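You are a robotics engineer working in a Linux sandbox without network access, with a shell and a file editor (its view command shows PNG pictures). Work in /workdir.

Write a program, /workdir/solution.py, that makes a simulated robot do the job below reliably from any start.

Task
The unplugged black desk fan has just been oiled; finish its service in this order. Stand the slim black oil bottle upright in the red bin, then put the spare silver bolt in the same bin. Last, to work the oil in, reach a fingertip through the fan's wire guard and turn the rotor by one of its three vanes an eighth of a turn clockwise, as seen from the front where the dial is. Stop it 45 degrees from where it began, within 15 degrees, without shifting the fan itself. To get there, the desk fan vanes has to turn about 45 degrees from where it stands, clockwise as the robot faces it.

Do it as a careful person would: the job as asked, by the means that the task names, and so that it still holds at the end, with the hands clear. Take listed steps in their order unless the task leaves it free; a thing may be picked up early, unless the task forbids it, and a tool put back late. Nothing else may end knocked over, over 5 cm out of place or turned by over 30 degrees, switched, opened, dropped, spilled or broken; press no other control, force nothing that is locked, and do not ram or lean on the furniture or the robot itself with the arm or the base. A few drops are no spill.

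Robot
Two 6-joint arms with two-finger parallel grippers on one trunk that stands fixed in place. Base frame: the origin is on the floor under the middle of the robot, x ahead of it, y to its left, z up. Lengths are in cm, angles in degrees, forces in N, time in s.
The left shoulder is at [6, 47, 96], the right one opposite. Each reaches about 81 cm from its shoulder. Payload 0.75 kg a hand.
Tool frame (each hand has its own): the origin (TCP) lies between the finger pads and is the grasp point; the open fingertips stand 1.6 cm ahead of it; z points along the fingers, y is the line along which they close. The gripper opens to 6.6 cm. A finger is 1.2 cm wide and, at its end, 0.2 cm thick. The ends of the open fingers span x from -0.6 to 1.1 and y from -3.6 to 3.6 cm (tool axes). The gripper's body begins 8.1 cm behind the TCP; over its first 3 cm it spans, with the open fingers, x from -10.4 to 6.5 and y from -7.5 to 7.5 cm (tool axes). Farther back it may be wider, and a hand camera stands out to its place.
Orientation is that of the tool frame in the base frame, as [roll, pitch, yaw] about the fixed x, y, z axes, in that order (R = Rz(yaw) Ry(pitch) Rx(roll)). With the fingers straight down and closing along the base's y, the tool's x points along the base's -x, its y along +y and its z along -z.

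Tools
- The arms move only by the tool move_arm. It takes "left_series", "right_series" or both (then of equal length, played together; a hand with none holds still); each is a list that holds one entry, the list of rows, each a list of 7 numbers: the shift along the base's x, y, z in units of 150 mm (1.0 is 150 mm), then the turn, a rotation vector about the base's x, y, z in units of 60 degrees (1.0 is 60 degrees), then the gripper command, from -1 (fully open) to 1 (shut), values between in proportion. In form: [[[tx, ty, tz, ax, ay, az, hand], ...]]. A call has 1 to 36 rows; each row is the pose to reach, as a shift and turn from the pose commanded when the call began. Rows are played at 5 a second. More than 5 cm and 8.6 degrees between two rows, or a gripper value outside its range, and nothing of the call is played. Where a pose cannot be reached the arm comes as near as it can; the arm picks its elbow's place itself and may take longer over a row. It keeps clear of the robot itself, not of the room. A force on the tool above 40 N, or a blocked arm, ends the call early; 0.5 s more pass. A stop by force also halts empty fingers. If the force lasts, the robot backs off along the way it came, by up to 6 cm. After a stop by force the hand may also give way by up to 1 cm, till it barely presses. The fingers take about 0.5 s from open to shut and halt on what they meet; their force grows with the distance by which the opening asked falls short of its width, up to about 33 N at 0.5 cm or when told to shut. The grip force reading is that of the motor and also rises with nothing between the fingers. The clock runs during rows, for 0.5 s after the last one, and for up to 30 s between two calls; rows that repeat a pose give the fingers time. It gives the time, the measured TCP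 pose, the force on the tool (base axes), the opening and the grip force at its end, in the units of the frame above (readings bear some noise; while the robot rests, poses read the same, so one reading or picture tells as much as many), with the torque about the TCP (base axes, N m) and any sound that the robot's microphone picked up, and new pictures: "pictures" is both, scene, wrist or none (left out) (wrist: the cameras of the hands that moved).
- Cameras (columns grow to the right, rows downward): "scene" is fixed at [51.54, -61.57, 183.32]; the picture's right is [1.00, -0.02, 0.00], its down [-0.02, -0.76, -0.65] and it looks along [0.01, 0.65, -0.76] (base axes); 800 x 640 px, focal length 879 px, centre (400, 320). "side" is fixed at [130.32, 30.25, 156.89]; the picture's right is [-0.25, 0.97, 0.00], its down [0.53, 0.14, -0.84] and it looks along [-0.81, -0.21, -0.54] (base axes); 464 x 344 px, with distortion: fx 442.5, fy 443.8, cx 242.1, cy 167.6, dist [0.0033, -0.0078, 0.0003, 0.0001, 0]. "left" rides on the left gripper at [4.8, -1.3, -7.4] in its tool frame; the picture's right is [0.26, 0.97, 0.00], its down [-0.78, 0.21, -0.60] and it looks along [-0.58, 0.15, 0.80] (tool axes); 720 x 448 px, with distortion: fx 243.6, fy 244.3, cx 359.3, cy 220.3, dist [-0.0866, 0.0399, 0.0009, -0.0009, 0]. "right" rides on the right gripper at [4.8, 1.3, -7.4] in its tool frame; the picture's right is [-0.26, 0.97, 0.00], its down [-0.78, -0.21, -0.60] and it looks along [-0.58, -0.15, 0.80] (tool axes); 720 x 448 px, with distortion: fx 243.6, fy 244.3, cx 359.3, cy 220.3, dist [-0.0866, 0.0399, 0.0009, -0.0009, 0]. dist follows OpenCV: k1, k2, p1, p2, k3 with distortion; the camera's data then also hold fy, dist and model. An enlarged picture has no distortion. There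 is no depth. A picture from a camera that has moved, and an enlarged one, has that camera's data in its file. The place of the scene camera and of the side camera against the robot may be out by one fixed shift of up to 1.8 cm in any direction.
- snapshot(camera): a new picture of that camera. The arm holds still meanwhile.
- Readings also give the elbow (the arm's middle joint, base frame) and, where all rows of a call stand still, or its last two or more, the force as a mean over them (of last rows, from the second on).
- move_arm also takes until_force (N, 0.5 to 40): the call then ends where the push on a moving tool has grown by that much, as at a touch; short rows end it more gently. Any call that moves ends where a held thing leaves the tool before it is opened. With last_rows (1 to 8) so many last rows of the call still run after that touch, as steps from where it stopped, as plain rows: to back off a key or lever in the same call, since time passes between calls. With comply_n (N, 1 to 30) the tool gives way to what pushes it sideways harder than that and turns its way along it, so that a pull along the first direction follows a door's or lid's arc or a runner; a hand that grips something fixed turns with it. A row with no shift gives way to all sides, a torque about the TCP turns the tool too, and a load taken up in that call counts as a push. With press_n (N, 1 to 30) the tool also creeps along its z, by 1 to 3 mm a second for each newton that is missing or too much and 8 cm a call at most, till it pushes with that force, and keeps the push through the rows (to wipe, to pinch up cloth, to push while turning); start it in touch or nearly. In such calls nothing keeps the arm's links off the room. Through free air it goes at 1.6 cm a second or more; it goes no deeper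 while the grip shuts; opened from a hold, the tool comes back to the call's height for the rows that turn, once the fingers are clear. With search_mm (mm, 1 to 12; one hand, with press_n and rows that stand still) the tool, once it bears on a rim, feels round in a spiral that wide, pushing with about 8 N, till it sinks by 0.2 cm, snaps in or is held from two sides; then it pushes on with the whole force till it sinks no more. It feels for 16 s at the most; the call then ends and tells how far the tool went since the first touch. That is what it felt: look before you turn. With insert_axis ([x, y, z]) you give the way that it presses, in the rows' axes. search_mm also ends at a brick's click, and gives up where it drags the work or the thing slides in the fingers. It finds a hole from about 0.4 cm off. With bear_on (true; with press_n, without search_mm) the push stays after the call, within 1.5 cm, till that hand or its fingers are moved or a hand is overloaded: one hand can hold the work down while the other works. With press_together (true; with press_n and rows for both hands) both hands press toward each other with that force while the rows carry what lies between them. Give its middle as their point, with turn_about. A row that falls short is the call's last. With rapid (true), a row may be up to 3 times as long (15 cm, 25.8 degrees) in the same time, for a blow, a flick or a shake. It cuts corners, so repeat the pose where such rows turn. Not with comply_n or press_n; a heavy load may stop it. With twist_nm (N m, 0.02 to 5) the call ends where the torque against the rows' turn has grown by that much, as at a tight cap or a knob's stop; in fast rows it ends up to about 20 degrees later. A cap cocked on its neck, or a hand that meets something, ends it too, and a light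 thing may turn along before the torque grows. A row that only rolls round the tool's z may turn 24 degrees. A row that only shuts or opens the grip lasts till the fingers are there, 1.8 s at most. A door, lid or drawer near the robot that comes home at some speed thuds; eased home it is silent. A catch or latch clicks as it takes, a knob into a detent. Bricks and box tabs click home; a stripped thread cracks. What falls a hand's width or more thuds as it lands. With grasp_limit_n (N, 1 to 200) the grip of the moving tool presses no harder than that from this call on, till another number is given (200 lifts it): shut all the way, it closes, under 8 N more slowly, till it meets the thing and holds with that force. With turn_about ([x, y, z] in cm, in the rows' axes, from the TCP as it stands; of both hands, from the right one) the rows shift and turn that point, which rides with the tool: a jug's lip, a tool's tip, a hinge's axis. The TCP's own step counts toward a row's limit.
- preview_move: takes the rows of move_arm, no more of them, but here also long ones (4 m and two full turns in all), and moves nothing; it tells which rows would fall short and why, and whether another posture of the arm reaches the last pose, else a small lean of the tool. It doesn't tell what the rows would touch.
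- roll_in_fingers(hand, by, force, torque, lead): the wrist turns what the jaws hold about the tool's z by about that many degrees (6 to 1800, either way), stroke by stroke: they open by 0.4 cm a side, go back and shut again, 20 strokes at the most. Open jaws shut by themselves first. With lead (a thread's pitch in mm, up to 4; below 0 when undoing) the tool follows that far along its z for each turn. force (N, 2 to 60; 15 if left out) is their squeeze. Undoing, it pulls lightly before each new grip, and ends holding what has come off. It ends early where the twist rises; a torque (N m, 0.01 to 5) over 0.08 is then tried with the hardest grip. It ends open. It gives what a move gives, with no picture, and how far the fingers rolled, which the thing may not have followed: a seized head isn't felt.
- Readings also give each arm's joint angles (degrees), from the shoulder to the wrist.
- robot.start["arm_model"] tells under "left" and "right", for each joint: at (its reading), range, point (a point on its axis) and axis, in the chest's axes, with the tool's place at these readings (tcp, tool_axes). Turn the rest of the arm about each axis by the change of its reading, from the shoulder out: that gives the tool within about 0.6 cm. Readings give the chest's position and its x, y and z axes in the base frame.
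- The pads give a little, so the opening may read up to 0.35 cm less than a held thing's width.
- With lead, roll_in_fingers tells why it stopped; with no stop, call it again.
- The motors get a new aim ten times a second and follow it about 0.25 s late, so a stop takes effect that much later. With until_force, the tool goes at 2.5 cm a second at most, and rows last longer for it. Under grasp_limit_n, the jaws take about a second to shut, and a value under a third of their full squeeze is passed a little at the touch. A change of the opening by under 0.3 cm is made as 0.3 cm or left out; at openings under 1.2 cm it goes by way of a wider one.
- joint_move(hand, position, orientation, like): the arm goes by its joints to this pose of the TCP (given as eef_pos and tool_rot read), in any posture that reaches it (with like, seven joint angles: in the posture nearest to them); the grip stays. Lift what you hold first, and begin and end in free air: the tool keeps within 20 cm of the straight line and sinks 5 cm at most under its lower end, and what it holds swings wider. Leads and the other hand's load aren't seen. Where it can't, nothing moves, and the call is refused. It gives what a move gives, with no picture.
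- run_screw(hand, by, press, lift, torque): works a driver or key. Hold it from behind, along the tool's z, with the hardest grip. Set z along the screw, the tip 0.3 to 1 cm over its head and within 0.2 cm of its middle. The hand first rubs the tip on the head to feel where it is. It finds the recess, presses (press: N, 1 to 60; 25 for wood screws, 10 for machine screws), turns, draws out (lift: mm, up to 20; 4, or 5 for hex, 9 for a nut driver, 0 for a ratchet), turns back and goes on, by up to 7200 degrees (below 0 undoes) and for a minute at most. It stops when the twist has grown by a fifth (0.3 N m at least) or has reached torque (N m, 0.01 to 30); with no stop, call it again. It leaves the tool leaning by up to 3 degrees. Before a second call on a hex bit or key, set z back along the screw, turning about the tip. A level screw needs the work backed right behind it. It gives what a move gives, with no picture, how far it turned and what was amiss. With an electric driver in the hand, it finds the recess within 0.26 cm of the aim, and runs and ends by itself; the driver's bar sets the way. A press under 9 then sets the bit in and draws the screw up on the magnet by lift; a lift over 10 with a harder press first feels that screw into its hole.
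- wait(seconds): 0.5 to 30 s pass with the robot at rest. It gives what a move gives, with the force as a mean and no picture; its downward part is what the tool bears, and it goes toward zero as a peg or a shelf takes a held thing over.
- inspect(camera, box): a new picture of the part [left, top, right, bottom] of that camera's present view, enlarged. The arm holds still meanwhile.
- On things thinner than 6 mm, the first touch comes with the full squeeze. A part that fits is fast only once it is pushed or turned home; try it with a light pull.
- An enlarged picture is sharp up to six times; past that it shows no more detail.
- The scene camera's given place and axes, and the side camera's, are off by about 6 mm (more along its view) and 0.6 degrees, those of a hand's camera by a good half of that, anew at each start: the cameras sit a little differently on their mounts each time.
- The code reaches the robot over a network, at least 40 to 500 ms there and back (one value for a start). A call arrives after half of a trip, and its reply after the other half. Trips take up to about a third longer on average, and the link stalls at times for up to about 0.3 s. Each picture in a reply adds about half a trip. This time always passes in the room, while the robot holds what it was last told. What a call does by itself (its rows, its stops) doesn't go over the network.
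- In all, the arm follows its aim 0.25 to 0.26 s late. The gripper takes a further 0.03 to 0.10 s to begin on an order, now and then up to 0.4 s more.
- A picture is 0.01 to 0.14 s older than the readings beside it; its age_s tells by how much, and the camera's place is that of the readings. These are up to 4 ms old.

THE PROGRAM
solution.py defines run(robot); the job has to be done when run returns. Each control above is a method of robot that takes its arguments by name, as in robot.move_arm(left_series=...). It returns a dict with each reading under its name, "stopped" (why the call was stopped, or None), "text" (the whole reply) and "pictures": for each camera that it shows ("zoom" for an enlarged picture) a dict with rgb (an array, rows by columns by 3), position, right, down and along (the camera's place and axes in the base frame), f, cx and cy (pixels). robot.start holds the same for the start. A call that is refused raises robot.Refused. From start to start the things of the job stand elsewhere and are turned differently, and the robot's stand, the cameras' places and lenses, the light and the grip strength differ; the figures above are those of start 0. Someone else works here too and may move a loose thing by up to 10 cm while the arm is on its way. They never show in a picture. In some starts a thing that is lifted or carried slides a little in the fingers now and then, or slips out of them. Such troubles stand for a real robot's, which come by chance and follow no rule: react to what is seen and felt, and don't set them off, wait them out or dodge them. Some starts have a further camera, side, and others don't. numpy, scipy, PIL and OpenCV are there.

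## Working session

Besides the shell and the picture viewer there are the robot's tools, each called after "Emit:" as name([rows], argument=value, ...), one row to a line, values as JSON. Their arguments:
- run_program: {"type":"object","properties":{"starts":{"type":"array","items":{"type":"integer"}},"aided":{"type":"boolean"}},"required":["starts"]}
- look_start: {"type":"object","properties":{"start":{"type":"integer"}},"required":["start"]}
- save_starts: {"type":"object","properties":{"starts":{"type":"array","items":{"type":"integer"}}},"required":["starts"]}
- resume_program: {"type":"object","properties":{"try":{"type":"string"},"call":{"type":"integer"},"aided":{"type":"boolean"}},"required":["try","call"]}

Start 0 reads:
time_s: 0.0
left_eef_pos: [30.02, 47.05, 115.79]
left_tool_rot: [-180.0, -0.4, 179.9]
left_wrist_force: [0.8, -0.4, 0.2]
left_ft_torque: [0.02, -0.04, 0.05]
left_width: 6.6
left_grasp_force: 0.0
left_joint angles: [-0.1, -19.3, 0.0, 90.9, 0.0, 108.9, -0.2]
left_elbow: [1.71, 47.01, 126.31]
right_eef_pos: [30.06, -47.04, 115.83]
right_tool_rot: [-179.9, -0.3, -180.0]
right_wrist_force: [0.1, -0.3, 0.4]
right_ft_torque: [0.01, -0.05, 0.04]
right_width: 6.6
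right_grasp_force: 0.0
right_joint angles: [-0.1, -19.3, 0.0, 90.8, -0.1, 108.9, -0.2]
right_elbow: [1.69, -47.01, 126.29]
chest position: [-0.01, -0.01, 95.99]
chest axes: [[1.0, 0.0, 0.0], [0.0, 1.0, 0.0], [0.0, 0.0, 1.0]]
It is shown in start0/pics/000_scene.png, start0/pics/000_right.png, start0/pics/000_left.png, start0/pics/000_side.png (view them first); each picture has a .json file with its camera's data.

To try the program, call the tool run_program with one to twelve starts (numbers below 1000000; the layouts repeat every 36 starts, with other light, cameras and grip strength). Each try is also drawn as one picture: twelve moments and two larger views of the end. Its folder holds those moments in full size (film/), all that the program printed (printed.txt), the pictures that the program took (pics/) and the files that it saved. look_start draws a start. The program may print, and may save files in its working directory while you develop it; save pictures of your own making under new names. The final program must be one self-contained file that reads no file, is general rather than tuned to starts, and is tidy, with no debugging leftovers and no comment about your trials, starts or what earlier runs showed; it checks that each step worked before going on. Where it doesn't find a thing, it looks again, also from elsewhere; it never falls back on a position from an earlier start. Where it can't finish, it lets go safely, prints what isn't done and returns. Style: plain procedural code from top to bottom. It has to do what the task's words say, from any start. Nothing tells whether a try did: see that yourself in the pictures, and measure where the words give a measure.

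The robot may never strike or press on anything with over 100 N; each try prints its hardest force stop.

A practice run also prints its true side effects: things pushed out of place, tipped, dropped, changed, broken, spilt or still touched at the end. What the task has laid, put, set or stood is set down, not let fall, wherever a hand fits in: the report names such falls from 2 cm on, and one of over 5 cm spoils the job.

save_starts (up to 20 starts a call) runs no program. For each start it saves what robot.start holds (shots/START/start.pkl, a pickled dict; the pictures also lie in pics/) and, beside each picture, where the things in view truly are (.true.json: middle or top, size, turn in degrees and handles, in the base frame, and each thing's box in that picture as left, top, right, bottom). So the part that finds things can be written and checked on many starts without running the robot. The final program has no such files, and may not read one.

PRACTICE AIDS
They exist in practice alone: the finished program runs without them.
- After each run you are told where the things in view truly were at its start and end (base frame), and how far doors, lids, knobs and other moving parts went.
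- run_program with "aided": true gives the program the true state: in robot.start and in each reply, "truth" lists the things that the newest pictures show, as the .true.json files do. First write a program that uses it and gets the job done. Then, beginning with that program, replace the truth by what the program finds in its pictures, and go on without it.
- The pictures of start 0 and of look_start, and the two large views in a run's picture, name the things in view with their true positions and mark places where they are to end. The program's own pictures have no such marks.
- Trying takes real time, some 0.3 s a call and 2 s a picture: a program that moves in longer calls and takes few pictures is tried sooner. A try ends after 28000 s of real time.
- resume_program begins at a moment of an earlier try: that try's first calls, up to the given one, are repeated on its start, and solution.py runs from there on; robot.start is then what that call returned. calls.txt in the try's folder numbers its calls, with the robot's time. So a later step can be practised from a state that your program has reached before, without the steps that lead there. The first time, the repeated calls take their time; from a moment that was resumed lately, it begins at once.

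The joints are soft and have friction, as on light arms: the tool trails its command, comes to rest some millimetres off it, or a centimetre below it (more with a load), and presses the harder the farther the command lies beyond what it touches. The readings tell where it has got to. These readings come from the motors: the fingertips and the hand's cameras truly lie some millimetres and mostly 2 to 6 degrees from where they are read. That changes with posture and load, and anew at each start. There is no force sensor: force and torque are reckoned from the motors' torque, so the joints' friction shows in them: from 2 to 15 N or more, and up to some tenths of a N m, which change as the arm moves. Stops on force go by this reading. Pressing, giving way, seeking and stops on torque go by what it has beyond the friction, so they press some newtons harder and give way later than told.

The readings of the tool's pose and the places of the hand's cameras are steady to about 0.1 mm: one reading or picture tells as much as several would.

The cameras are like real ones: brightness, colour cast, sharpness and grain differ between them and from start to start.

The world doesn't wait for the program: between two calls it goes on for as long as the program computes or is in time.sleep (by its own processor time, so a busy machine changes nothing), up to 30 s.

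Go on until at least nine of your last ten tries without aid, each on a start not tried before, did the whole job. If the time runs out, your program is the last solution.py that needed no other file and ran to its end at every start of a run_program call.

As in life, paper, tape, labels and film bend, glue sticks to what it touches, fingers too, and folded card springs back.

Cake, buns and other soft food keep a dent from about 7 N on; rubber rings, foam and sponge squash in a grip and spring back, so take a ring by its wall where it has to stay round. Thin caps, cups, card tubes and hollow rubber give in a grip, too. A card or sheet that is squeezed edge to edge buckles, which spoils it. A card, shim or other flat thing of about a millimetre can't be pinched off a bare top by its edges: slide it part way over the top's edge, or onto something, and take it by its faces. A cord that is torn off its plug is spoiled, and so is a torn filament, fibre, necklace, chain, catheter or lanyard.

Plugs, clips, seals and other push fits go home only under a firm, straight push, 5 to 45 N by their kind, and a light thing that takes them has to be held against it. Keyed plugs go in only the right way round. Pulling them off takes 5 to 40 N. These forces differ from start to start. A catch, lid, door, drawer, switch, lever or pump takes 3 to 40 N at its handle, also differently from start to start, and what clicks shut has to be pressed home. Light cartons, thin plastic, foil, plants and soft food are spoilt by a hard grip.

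```bash
cd /workdir; ls -laR . | head -50; cat start0/pics/*.json; nproc; free -g; python3 -c "import cv2, scipy, numpy; print(cv2.__version__, scipy.__version__, numpy.__version__)"; python3 --version
```

```text
.:
total 16
drwxr-xr-x  4 agent agent 4096 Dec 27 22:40 .
drwxr-xr-x 22 root  root  4096 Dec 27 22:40 ..
drwxr-xr-x  2 agent agent 4096 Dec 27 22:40 pics
drwxr-xr-x  3 agent agent 4096 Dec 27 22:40 start0

./pics:
total 8
drwxr-xr-x 2 agent agent 4096 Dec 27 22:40 .
drwxr-xr-x 4 agent agent 4096 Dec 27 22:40 ..

./start0:
total 12
drwxr-xr-x 3 agent agent 4096 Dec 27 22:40 .
drwxr-xr-x 4 agent agent 4096 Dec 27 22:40 ..
drwxr-xr-x 2 agent agent 4096 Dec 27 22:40 pics

./start0/pics:
total 1620
drwxr-xr-x 2 agent agent   4096 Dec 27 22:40 .
drwxr-xr-x 3 agent agent   4096 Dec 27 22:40 ..
-rw-r--r-- 1 agent agent    274 Jan  1  1970 000_left.json
-rw-r--r-- 1 agent agent 397841 Jan  1  1970 000_left.png
-rw-r--r-- 1 agent agent    277 Jan  1  1970 000_right.json
-rw-r--r-- 1 agent agent 400036 Jan  1  1970 000_right.png
-rw-r--r-- 1 agent agent    197 Jan  1  1970 000_scene.json
-rw-r--r-- 1 agent agent 604725 Jan  1  1970 000_scene.png
-rw-r--r-- 1 agent agent    272 Jan  1  1970 000_side.json
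-rw-r--r-- 1 agent agent 222811 Jan  1  1970 000_side.png
{"position": [25.2, 45.84, 123.32], "right": [-0.2554, 0.9668, 0.0003], "down": [0.7801, 0.2059, 0.5908], "along": [0.5711, 0.1512, -0.8069], "f": 243.6, "cx": 359.3, "cy": 220.3, "fy": 244.3, "dist": [-0.0866, 0.0399, 0.0009, -0.0009, 0], "model": "radial", "age_s": 0.051}{"position": [25.24, -45.74, 123.13], "right": [0.2545, 0.967, -0.0037], "down": [0.7794, -0.2028, 0.5928], "along": [0.5725, -0.1538, -0.8053], "f": 243.6, "cx": 359.3, "cy": 220.3, "fy": 244.3, "dist": [-0.0866, 0.0399, 0.0009, -0.0009, 0], "model": "radial", "age_s": 0.049}{"position": [51.54, -61.57, 183.32], "right": [0.9998, -0.0207, 0.0], "down": [-0.0156, -0.7566, -0.6537], "along": [0.0135, 0.6535, -0.7568], "f": 879.2, "cx": 400.0, "cy": 320.0, "age_s": 0.062}{"position": [130.32, 30.25, 156.89], "right": [-0.25, 0.9682, 0.0], "down": [0.526, 0.1358, -0.8396], "along": [-0.8129, -0.2099, -0.5433], "f": 442.5, "cx": 242.1, "cy": 167.6, "fy": 443.8, "dist": [0.0033, -0.0078, 0.0003, 0.0001, 0], "model": "radial", "age_s": 0.104}2
               total        used        free      shared  buff/cache   available
Mem:               3           0           3           0           0           3
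Swap:              0           0           0
4.12.0 1.16.1 2.3.5
Python 3.13.15
```

View /workdir/start0/pics/000_scene.png

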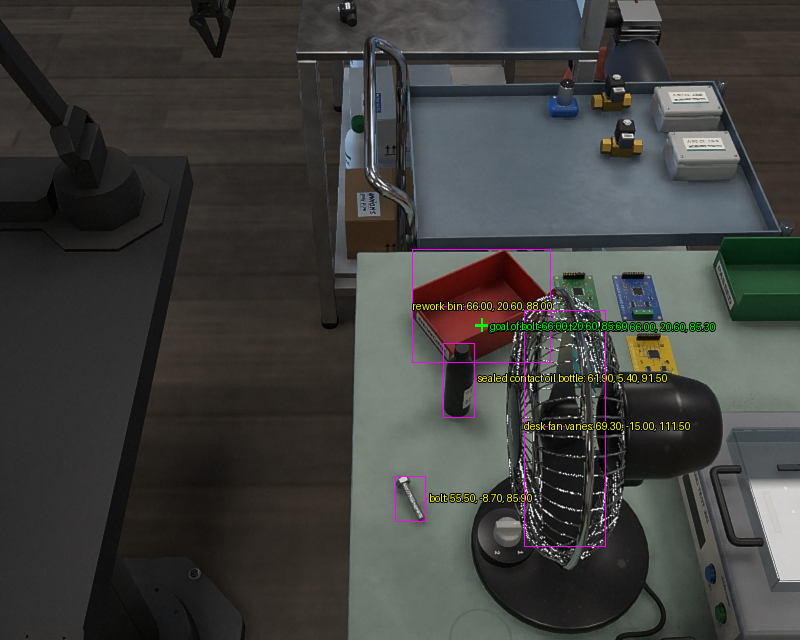

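View /workdir/start0/pics/000_right.png

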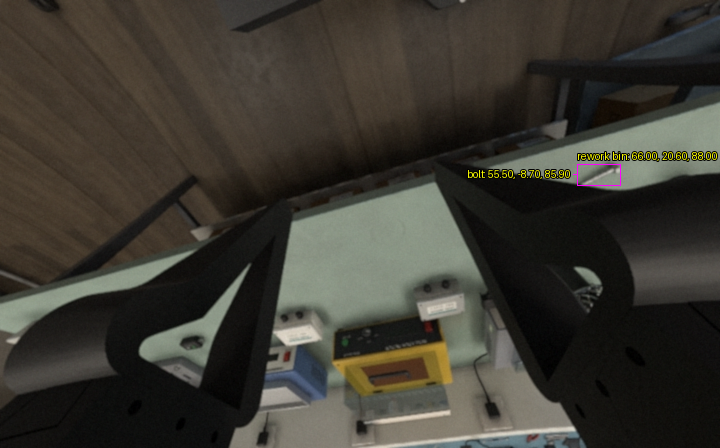

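View /workdir/start0/pics/000_left.png

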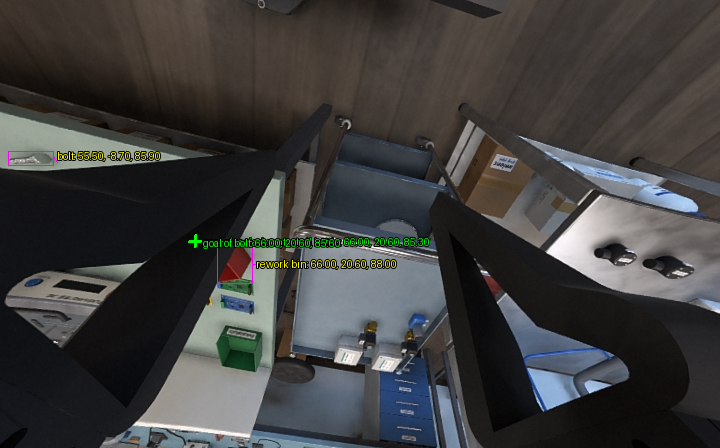

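View /workdir/start0/pics/000_side.png

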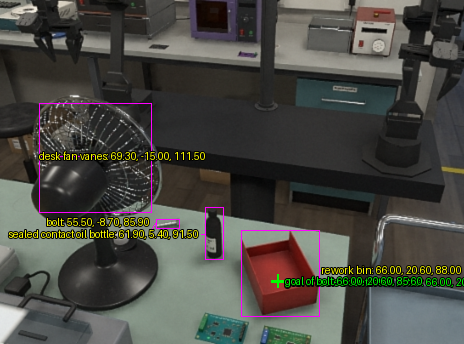

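Emit:
save_starts(starts=[0,1,2,3,4,5,6,7,8,9,10,11,12,13,14,15,16,17,18,19])

```text
shots/0: start.pkl, pics/000_scene.true.json, pics/000_right.true.json, pics/000_left.true.json, pics/000_side.true.json
shots/1: start.pkl, pics/000_scene.true.json, pics/000_right.true.json, pics/000_left.true.json, pics/000_side.true.json
shots/2: start.pkl, pics/000_scene.true.json, pics/000_right.true.json, pics/000_left.true.json, pics/000_side.true.json
shots/3: start.pkl, pics/000_scene.true.json, pics/000_right.true.json, pics/000_left.true.json, pics/000_side.true.json
shots/4: start.pkl, pics/000_scene.true.json, pics/000_right.true.json, pics/000_left.true.json, pics/000_side.true.json
shots/5: start.pkl, pics/000_scene.true.json, pics/000_right.true.json, pics/000_left.true.json, pics/000_side.true.json
shots/6: start.pkl, pics/000_scene.true.json, pics/000_right.true.json, pics/000_left.true.json, pics/000_side.true.json
shots/7: start.pkl, pics/000_scene.true.json, pics/000_right.true.json, pics/000_left.true.json, pics/000_side.true.json
shots/8: start.pkl, pics/000_scene.true.json, pics/000_right.true.json, pics/000_left.true.json, pics/000_side.true.json
shots/9: start.pkl, pics/000_scene.true.json, pics/000_right.true.json, pics/000_left.true.json, pics/000_side.true.json
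shots/10: start.pkl, pics/000_scene.true.json, pics/000_right.true.json, pics/000_left.true.json, pics/000_side.true.json
shots/11: start.pkl, pics/000_scene.true.json, pics/000_right.true.json, pics/000_left.true.json, pics/000_side.true.json
shots/12: start.pkl, pics/000_scene.true.json, pics/000_right.true.json, pics/000_left.true.json, pics/000_side.true.json
shots/13: start.pkl, pics/000_scene.true.json, pics/000_right.true.json, pics/000_left.true.json, pics/000_side.true.json
shots/14: start.pkl, pics/000_scene.true.json, pics/000_right.true.json, pics/000_left.true.json, pics/000_side.true.json
shots/15: start.pkl, pics/000_scene.true.json, pics/000_right.true.json, pics/000_left.true.json, pics/000_side.true.json
shots/16: start.pkl, pics/000_scene.true.json, pics/000_right.true.json, pics/000_left.true.json, pics/000_side.true.json
shots/17: start.pkl, pics/000_scene.true.json, pics/000_right.true.json, pics/000_left.true.json, pics/000_side.true.json
shots/18: start.pkl, pics/000_scene.true.json, pics/000_right.true.json, pics/000_left.true.json, pics/000_side.true.json
shots/19: start.pkl, pics/000_scene.true.json, pics/000_right.true.json, pics/000_left.true.json, pics/000_side.true.json
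```

```bash
cd /workdir; cat shots/0/pics/000_scene.true.json; echo; ls shots/*/pics | head -30; python3 -c "
import pickle
s=pickle.load(open('shots/0/start.pkl','rb'))
for k,v in s.items():
    if k=='pictures':
        for c,p in v.items(): print(c,{a:(b if a!='rgb' else b.shape) for a,b in p.items()})
    else: print(k,repr(v))
"
```

```text
{"time_s": 0.0, "things": [{"name": "sealed contact oil bottle", "centre": [61.9, 5.4, 91.5], "size": [3.5, 3.5, 13.0], "yaw": 70.0, "tilt": 0, "foot_top_z": [85.0, 98.0], "box": [443, 343, 474, 417]}, {"name": "rework bin", "top": [66.0, 20.6, 85.3], "size": [10.4, 15.0], "yaw": -60.0}, {"name": "bolt", "centre": [55.5, -8.7, 85.9], "size": [5.8, 2.0, 1.7], "yaw": -67.0, "tilt": 0, "foot_top_z": [85.0, 86.7], "box": [395, 476, 425, 521]}, {"name": "rework bin", "centre": [66.0, 20.6, 88.0], "size": [11.5, 16.0, 6.0], "yaw": -60.0, "tilt": 0, "foot_top_z": [85.0, 91.0], "box": [412, 249, 550, 362]}, {"name": "desk fan vanes", "centre": [69.3, -15.0, 111.5], "moves": "turns", "axis": [1.0, 0.0, 0.0], "pivot": [72.0, -15.0, 111.5], "now": -0.0, "shut_open": [0.0, 180.0], "box": [524, 310, 605, 546]}]}
shots/0/pics:
000_left.json
000_left.png
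000_left.true.json
000_right.json
000_right.png
000_right.true.json
000_scene.json
000_scene.png
000_scene.true.json
000_side.json
000_side.png
000_side.true.json

shots/1/pics:
000_left.json
000_left.png
000_left.true.json
000_right.json
000_right.png
000_right.true.json
000_scene.json
000_scene.png
000_scene.true.json
000_side.json
000_side.png
000_side.true.json

shots/10/pics:
000_left.json
stopped None
text 'time_s: 0.0\nleft_eef_pos: [30.02, 47.05, 115.79]\nleft_tool_rot: [-180.0, -0.4, 179.9]\nleft_wrist_force: [0.8, -0.4, 0.2]\nleft_ft_torque: [0.02, -0.04, 0.05]\nleft_width: 6.6\nleft_grasp_force: 0.0\nleft_joint angles: [-0.1, -19.3, 0.0, 90.9, 0.0, 108.9, -0.2]\nleft_elbow: [1.71, 47.01, 126.31]\nright_eef_pos: [30.06, -47.04, 115.83]\nright_tool_rot: [-179.9, -0.3, -180.0]\nright_wrist_force: [0.1, -0.3, 0.4]\nright_ft_torque: [0.01, -0.05, 0.04]\nright_width: 6.6\nright_grasp_force: 0.0\nright_joint angles: [-0.1, -19.3, 0.0, 90.8, -0.1, 108.9, -0.2]\nright_elbow: [1.69, -47.01, 126.29]\nchest position: [-0.01, -0.01, 95.99]\nchest axes: [[1.0, 0.0, 0.0], [0.0, 1.0, 0.0], [0.0, 0.0, 1.0]]'
time_s 0.0
left_eef_pos [30.02, 47.05, 115.79]
left_tool_rot [-180.0, -0.4, 179.9]
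left_wrist_force [0.8, -0.4, 0.2]
left_ft_torque [0.02, -0.04, 0.05]
left_width 6.6
left_grasp_force 0.0
left_joint angles [-0.1, -19.3, 0.0, 90.9, 0.0, 108.9, -0.2]
left_elbow [1.71, 47.01, 126.31]
right_eef_pos [30.06, -47.04, 115.83]
right_tool_rot [-179.9, -0.3, -180.0]
right_wrist_force [0.1, -0.3, 0.4]
right_ft_torque [0.01, -0.05, 0.04]
right_width 6.6
right_grasp_force 0.0
right_joint angles [-0.1, -19.3, 0.0, 90.8, -0.1, 108.9, -0.2]
right_elbow [1.69, -47.01, 126.29]
chest position [-0.01, -0.01, 95.99]
chest axes [[1.0, 0.0, 0.0], [0.0, 1.0, 0.0], [0.0, 0.0, 1.0]]
scene {'position': array([ 51.54, -61.57, 183.32]), 'right': array([ 0.9998, -0.0207,  0.    ]), 'down': array([-0.0156, -0.7566, -0.6537]), 'along': array([ 0.0135,  0.6535, -0.7568]), 'f': 879.2, 'cx': 400.0, 'cy': 320.0, 'age_s': 0.062, 'rgb': (640, 800, 3)}
right {'position': array([ 25.24, -45.74, 123.13]), 'right': array([ 0.2545,  0.967 , -0.0037]), 'down': array([ 0.7794, -0.2028,  0.5928]), 'along': array([ 0.5725, -0.1538, -0.8053]), 'f': 243.6, 'cx': 359.3, 'cy': 220.3, 'fy': 244.3, 'dist': array([-0.0866,  0.0399,  0.0009, -0.0009,  0.    ]), 'model': 'radial', 'age_s': 0.049, 'rgb': (448, 720, 3)}
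left {'position': array([ 25.2 ,  45.84, 123.32]), 'right': array([-2.554e-01,  9.668e-01,  3.000e-04]), 'down': array([0.7801, 0.2059, 0.5908]), 'along': array([ 0.5711,  0.1512, -0.8069]), 'f': 243.6, 'cx': 359.3, 'cy': 220.3, 'fy': 244.3, 'dist': array([-0.0866,  0.0399,  0.0009, -0.0009,  0.    ]), 'model': 'radial', 'age_s': 0.051, 'rgb': (448, 720, 3)}
side {'position': array([130.32,  30.25, 156.89]), 'right': array([-0.25  ,  0.9682,  0.    ]), 'down': array([ 0.526 ,  0.1358, -0.8396]), 'along': array([-0.8129, -0.2099, -0.5433]), 'f': 442.5, 'cx': 242.1, 'cy': 167.6, 'fy': 443.8, 'dist': array([ 0.0033, -0.0078,  0.0003,  0.0001,  0.    ]), 'model': 'radial', 'age_s': 0.104, 'rgb': (344, 464, 3)}
arm_model {'left': {'at': [-0.11, -19.27, 0.0, 90.86, 0.04, 108.89, -0.23], 'range': [[-175.0, 175.0], [-104.0, 70.0], [0.0, 0.0], [2.0, 178.0], [-175.0, 175.0], [-105.0, 126.0], [-175.0, 175.0]], 'point': [[6.0, 47.0, -4.8], [6.0, 47.0, 0.0], [6.0, 47.0, 0.0], [1.72, 46.99, 30.28], [20.7, 47.03, 36.6], [30.19, 47.05, 39.76], [30.1, 47.04, 29.28]], 'axis': [[0.0, 0.0, -1.0], [-0.0019, 1.0, 0.0], [0.0, 0.0, 0.0], [-0.0019, 1.0, 0.0], [-0.9488, -0.0018, -0.3158], [-0.0017, 1.0, -0.0007], [0.0085, 0.0007, 1.0]], 'slides': [False, False, False, False, False, False, False], 'tcp': [30.02, 47.03, 19.78], 'tool_axes': [[-1.0, 0.0015, 0.0077], [0.0014, 1.0, -0.0007], [-0.0077, -0.0007, -1.0]]}, 'right': {'at': [-0.05, -19.27, 0.0, 90.78, -0.09, 108.88, -0.16], 'range': [[-175.0, 175.0], [-104.0, 70.0], [0.0, 0.0], [2.0, 178.0], [-175.0, 175.0], [-105.0, 126.0], [-175.0, 175.0]], 'point': [[6.0, -47.0, -4.81], [6.0, -47.0, 0.0], [6.0, -47.0, 0.0], [1.72, -47.0, 30.28], [20.69, -47.01, 36.63], [30.17, -47.02, 39.8], [30.1, -47.04, 29.33]], 'axis': [[0.0, 0.0, 1.0], [0.0009, 1.0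, 0.0], [0.0, 0.0, 0.0], [0.0009, 1.0, 0.0], [0.9484, -0.0009, 0.3172], [0.0014, 1.0, -0.0015], [-0.0067, -0.0015, -1.0]], 'slides': [False, False, False, False, False, False, False], 'tcp': [30.04, -47.05, 19.83], 'tool_axes': [[-1.0, -0.0007, 0.0059], [-0.0007, 1.0, -0.0015], [-0.0059, -0.0015, -1.0]]}}
```

```bash
cd /workdir; cat > ov.py <<'E'
import pickle,json,sys,numpy as np,cv2
ids=[int(a) for a in sys.argv[2:]]
ims=[]
for i in ids:
    s=pickle.load(open(f'shots/{i}/start.pkl','rb'))
    im=s['pictures']['scene']['rgb'][:,:,::-1].copy()
    cv2.putText(im,str(i),(10,40),0,1.3,(0,255,255),2)
    ims.append(im)
while len(ims)%3: ims.append(np.zeros_like(ims[0]))
ims=[cv2.resize(m,(640,512),interpolation=cv2.INTER_AREA) for m in ims]
cv2.imwrite(sys.argv[1],np.vstack([np.hstack(ims[i:i+3]) for i in range(0,len(ims),3)]))
E
python3 ov.py /tmp/a.png 1 2 3 4 5 6; python3 ov.py /tmp/b.png 7 8 9 10 11 12;  python3 ov.py /tmp/c.png 13 14 15 16 17 18
cat > tr.py <<'E'
import pickle,json,sys,numpy as np,glob
for i in [int(a) for a in sys.argv[1:]]:
    s=pickle.load(open(f'shots/{i}/start.pkl','rb'))
    T={}
    for f in glob.glob(f'shots/{i}/pics/*.true.json'):
        for t in json.load(open(f))['things']:
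            if 'centre' in t: T[t['name']]=t
    p=s['pictures']['scene']
    print(i,'cam',p['position'],np.round(p['along'],2),p['f'],p['rgb'].shape[:2],'side' in s['pictures'] and s['pictures']['side']['position'],s['chest position'],s['left_eef_pos'])
    for k,t in sorted(T.items()):
        print('    ',k[-10:],t['centre'],t.get('size'),t.get('yaw'),t.get('axis',''),t.get('pivot',''),t.get('now',''))
E
python3 tr.py $(seq 0 19)
```

```text
0 cam [ 51.54 -61.57 183.32] [ 0.01  0.65 -0.76] 879.2 (640, 800) [130.32  30.25 156.89] [-0.01, -0.01, 95.99] [30.02, 47.05, 115.79]
     bolt [55.5, -8.7, 85.9] [5.8, 2.0, 1.7] -67.0   
      fan vanes [69.3, -15.0, 111.5] None None [1.0, 0.0, 0.0] [72.0, -15.0, 111.5] -0.0
     rework bin [66.0, 20.6, 88.0] [11.5, 16.0, 6.0] -60.0   
     oil bottle [61.9, 5.4, 91.5] [3.5, 3.5, 13.0] 70.0   
1 cam [ 51.77 -55.86 184.98] [-0.01  0.55 -0.83] 879.2 (640, 800) [ 103.85 -111.41  223.03] [0.02, -0.01, 96.0] [30.03, 47.06, 115.79]
     bolt [52.4, -19.7, 85.9] [5.8, 2.0, 1.7] 49.0   
      fan vanes [69.3, -20.0, 111.5] None None [1.0, 0.0, 0.0] [72.0, -20.0, 111.5] -0.0
     rework bin [55.3, 12.7, 88.0] [11.5, 16.0, 6.0] 121.0   
     oil bottle [50.1, -9.5, 91.5] [3.5, 3.5, 13.0] 113.0   
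2 cam [ 95.81 -78.15 201.71] [-0.45  0.54 -0.72] 879.2 (640, 800) [ 39.39  65.65 177.01] [-0.01, -0.01, 96.01] [30.04, 46.99, 115.79]
     bolt [55.5, -19.8, 85.9] [5.8, 2.0, 1.7] 169.0   
      fan vanes [69.3, -20.0, 111.5] None None [1.0, 0.0, 0.0] [72.0, -20.0, 111.5] -0.0
     rework bin [61.0, 18.0, 88.0] [11.5, 16.0, 6.0] -45.0   
     oil bottle [52.6, -9.8, 91.5] [3.5, 3.5, 13.0] -23.0   
3 cam [ 92.9  -77.91 200.87] [-0.45  0.53 -0.72] 879.2 (640, 800) [ 38.4   65.29 176.26] [-0.01, -0.0, 96.01] [30.03, 47.02, 115.81]
     bolt [50.5, -21.2, 85.9] [5.8, 2.0, 1.7] 73.0   
      fan vanes [69.3, -25.0, 111.5] None None [1.0, 0.0, 0.0] [72.0, -25.0, 111.5] -0.0
     rework bin [56.9, 12.6, 88.0] [11.5, 16.0, 6.0] 113.0   
     oil bottle [51.2, -13.0, 91.5] [3.5, 3.5, 13.0] 49.0   
4 cam [ 44.23 -53.9  186.7 ] [ 0.08  0.61 -0.79] 879.2 (640, 800) [ 52.19  68.58 173.51] [0.02, -0.02, 96.0] [30.04, 47.02, 115.78]
     bolt [59.1, -12.5, 85.9] [5.8, 2.0, 1.7] -87.0   
      fan vanes [69.3, -15.0, 111.5] None None [1.0, 0.0, 0.0] [72.0, -15.0, 111.5] -0.0
     rework bin [60.6, 10.3, 88.0] [11.5, 16.0, 6.0] 118.0   
     oil bottle [50.0, -13.6, 91.5] [3.5, 3.5, 13.0] 174.0   
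5 cam [ 38.63  73.71 167.25] [ 0.08 -0.82 -0.57] 799.7 (640, 800) [ 56.25 -69.12 172.73] [-0.0, -0.02, 95.99] [30.06, 46.98, 115.77]
     bolt [50.4, -24.4, 85.9] [5.8, 2.0, 1.7] 161.0   
      fan vanes [69.3, -25.0, 111.5] None None [1.0, 0.0, 0.0] [72.0, -25.0, 111.5] -0.0
     rework bin [57.9, 5.6, 88.0] [11.5, 16.0, 6.0] 71.0   
     oil bottle [56.6, -8.9, 91.5] [3.5, 3.5, 13.0] -124.0   
6 cam [ 35.87 -87.29 204.75] [ 0.13  0.67 -0.73] 879.2 (640, 800) [ 27.56  92.3  197.97] [-0.01, -0.01, 96.0] [30.06, 47.04, 115.83]
     bolt [56.7, -20.5, 85.9] [5.8, 2.0, 1.7] -168.0   
      fan vanes [69.3, -20.0, 111.5] None None [1.0, 0.0, 0.0] [72.0, -20.0, 111.5] -0.0
     rework bin [59.6, 15.6, 88.0] [11.5, 16.0, 6.0] 149.0   
     oil bottle [58.5, -15.5, 91.5] [3.5, 3.5, 13.0] 109.0   
7 cam [  45.39 -111.23  175.01] [ 0.03  0.83 -0.55] 879.2 (640, 800) [ 49.98  78.59 161.6 ] [0.02, 0.0, 95.99] [30.02, 46.96, 115.77]
     bolt [56.4, -25.4, 85.9] [5.8, 2.0, 1.7] -31.0   
      fan vanes [69.3, -20.0, 111.5] None None [1.0, 0.0, 0.0] [72.0, -20.0, 111.5] -0.0
     rework bin [55.4, 8.0, 88.0] [11.5, 16.0, 6.0] -46.0   
     oil bottle [51.5, -14.6, 91.5] [3.5, 3.5, 13.0] -51.0   
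8 cam [ 43.41 -99.32 191.76] [ 0.06  0.72 -0.69] 879.2 (640, 800) [ 50.33  71.88 169.68] [0.01, -0.01, 95.98] [30.06, 47.03, 115.77]
     bolt [50.7, -24.0, 85.9] [5.8, 2.0, 1.7] 52.0   
      fan vanes [69.3, -20.0, 111.5] None None [1.0, 0.0, 0.0] [72.0, -20.0, 111.5] -0.0
     rework bin [60.5, 5.1, 88.0] [11.5, 16.0, 6.0] -175.0   
     oil bottle [50.7, -4.8, 91.5] [3.5, 3.5, 13.0] -174.0   
9 cam [ 38.8   59.99 181.69] [ 0.09 -0.65 -0.76] 697.1 (640, 800) [ 27.21 136.65 206.72] [-0.0, -0.0, 96.02] [30.01, 46.98, 115.82]
     bolt [58.3, -15.7, 85.9] [5.8, 2.0, 1.7] 97.0   
      fan vanes [69.3, -20.0, 111.5] None None [1.0, 0.0, 0.0] [72.0, -20.0, 111.5] -0.0
     rework bin [55.9, 16.0, 88.0] [11.5, 16.0, 6.0] -34.0   
     oil bottle [51.5, -17.2, 91.5] [3.5, 3.5, 13.0] 123.0   
10 cam [ 44.48  86.53 207.08] [ 0.06 -0.68 -0.73] 879.2 (640, 800) [ 35.5  -54.11 186.91] [0.0, -0.01, 95.99] [30.03, 47.05, 115.76]
     bolt [55.8, -28.1, 85.9] [5.8, 2.0, 1.7] 89.0   
      fan vanes [69.3, -20.0, 111.5] None None [1.0, 0.0, 0.0] [72.0, -20.0, 111.5] -0.0
     rework bin [65.7, 13.1, 88.0] [11.5, 16.0, 6.0] 101.0   
     oil bottle [57.6, -8.1, 91.5] [3.5, 3.5, 13.0] 4.0   
11 cam [ 51.17 -56.75 185.54] [-0.01  0.61 -0.79] 879.2 (640, 800) [ 47.8   59.81 183.  ] [0.01, -0.0, 95.99] [30.03, 47.04, 115.79]
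     bolt [57.6, -8.5, 85.9] [5.8, 2.0, 1.7] -90.0   
      fan vanes [69.3, -15.0, 111.5] None None [1.0, 0.0, 0.0] [72.0, -15.0, 111.5] -0.0
     rework bin [65.9, 18.8, 88.0] [11.5, 16.0, 6.0] 172.0   
     oil bottle [51.4, -12.2, 91.5] [3.5, 3.5, 13.0] -6.0   
12 cam [ 44.11 -53.74 187.34] [ 0.1   0.54 -0.83] 722.0 (640, 800) [ 96.15 -56.71 216.  ] [-0.01, 0.02, 95.99] [30.02, 47.03, 115.83]
     bolt [52.5, -29.7, 85.9] [5.8, 2.0, 1.7] 3.0   
      fan vanes [69.3, -20.0, 111.5] None None [1.0, 0.0, 0.0] [72.0, -20.0, 111.5] -0.0
     rework bin [63.1, 19.5, 88.0] [11.5, 16.0, 6.0] 169.0   
     oil bottle [55.4, 0.5, 91.5] [3.5, 3.5, 13.0] 179.0   
13 cam [ 37.46  70.38 171.29] [ 0.1  -0.79 -0.61] 844.6 (640, 800) [ 30.15 117.99 229.62] [-0.01, -0.0, 96.01] [30.03, 47.0, 115.82]
     bolt [56.2, -14.5, 85.9] [5.8, 2.0, 1.7] -83.0   
      fan vanes [69.3, -20.0, 111.5] None None [1.0, 0.0, 0.0] [72.0, -20.0, 111.5] -0.0
     rework bin [61.1, 4.6, 88.0] [11.5, 16.0, 6.0] -78.0   
     oil bottle [51.5, -7.0, 91.5] [3.5, 3.5, 13.0] 177.0   
14 cam [ 44.37  58.2  184.62] [ 0.04 -0.66 -0.75] 836.9 (640, 800) [ 56.02 -58.56 184.46] [-0.0, -0.01, 95.98] [30.03, 46.97, 115.8]
     bolt [52.8, -14.4, 85.9] [5.8, 2.0, 1.7] 82.0   
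      fan vanes [69.3, -20.0, 111.5] None None [1.0, 0.0, 0.0] [72.0, -20.0, 111.5] -0.0
     rework bin [66.0, 9.0, 88.0] [11.5, 16.0, 6.0] -87.0   
     oil bottle [51.1, -1.6, 91.5] [3.5, 3.5, 13.0] 160.0   
15 cam [ 35.84  77.89 212.12] [ 0.09 -0.61 -0.78] 879.2 (640, 800) [  5.6  -58.   170.39] [-0.01, -0.01, 96.0] [30.04, 46.96, 115.82]
     bolt [51.5, -17.3, 85.9] [5.8, 2.0, 1.7] 90.0   
      fan vanes [69.3, -15.0, 111.5] None None [1.0, 0.0, 0.0] [72.0, -15.0, 111.5] -0.0
     rework bin [63.1, 14.7, 88.0] [11.5, 16.0, 6.0] -177.0   
     oil bottle [57.6, -5.5, 91.5] [3.5, 3.5, 13.0] 10.0   
16 cam [ 50.59 -76.53 165.04] [-0.03  0.75 -0.67] 814.1 (640, 800) [ 49.02  76.73 165.18] [0.0, -0.01, 96.01] [30.04, 47.0, 115.85]
     bolt [56.6, -27.2, 85.9] [5.8, 2.0, 1.7] -70.0   
      fan vanes [69.3, -20.0, 111.5] None None [1.0, 0.0, 0.0] [72.0, -20.0, 111.5] -0.0
     rework bin [65.1, 16.6, 88.0] [11.5, 16.0, 6.0] -29.0   
     oil bottle [50.8, -6.1, 91.5] [3.5, 3.5, 13.0] 0.0   
17 cam [ 42.52  64.48 178.25] [ 0.07 -0.72 -0.69] 794.1 (640, 800) [ 103.07 -103.66  232.08] [0.01, -0.02, 95.98] [30.02, 47.03, 115.84]
     bolt [52.1, -28.3, 85.9] [5.8, 2.0, 1.7] 162.0   
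      fan vanes [69.3, -20.0, 111.5] None None [1.0, 0.0, 0.0] [72.0, -20.0, 111.5] -0.0
     rework bin [57.8, 10.1, 88.0] [11.5, 16.0, 6.0] 96.0   
     oil bottle [57.3, -10.5, 91.5] [3.5, 3.5, 13.0] 28.0   
18 cam [ 31.12 101.28 187.99] [ 0.13 -0.77 -0.63] 879.2 (640, 800) [111.08  39.7  166.88] [-0.02, -0.01, 96.0] [30.02, 46.98, 115.81]
     bolt [58.2, -8.0, 85.9] [5.8, 2.0, 1.7] 28.0   
      fan vanes [69.3, -15.0, 111.5] None None [1.0, 0.0, 0.0] [72.0, -15.0, 111.5] -0.0
     rework bin [59.1, 23.6, 88.0] [11.5, 16.0, 6.0] 102.0   
     oil bottle [51.2, -1.3, 91.5] [3.5, 3.5, 13.0] -74.0   
19 cam [ 49.5  -65.38 177.83] [ 0.03  0.66 -0.75] 726.5 (640, 800) [ 49.22  65.7  177.93] [0.0, 0.0, 96.01] [30.09, 46.99, 115.83]
     bolt [54.0, -27.0, 85.9] [5.8, 2.0, 1.7] 117.0   
      fan vanes [69.3, -20.0, 111.5] None None [1.0, 0.0, 0.0] [72.0, -20.0, 111.5] -0.0
     rework bin [55.1, 14.2, 88.0] [11.5, 16.0, 6.0] 109.0   
     oil bottle [57.2, -12.1, 91.5] [3.5, 3.5, 13.0] 173.0   
```

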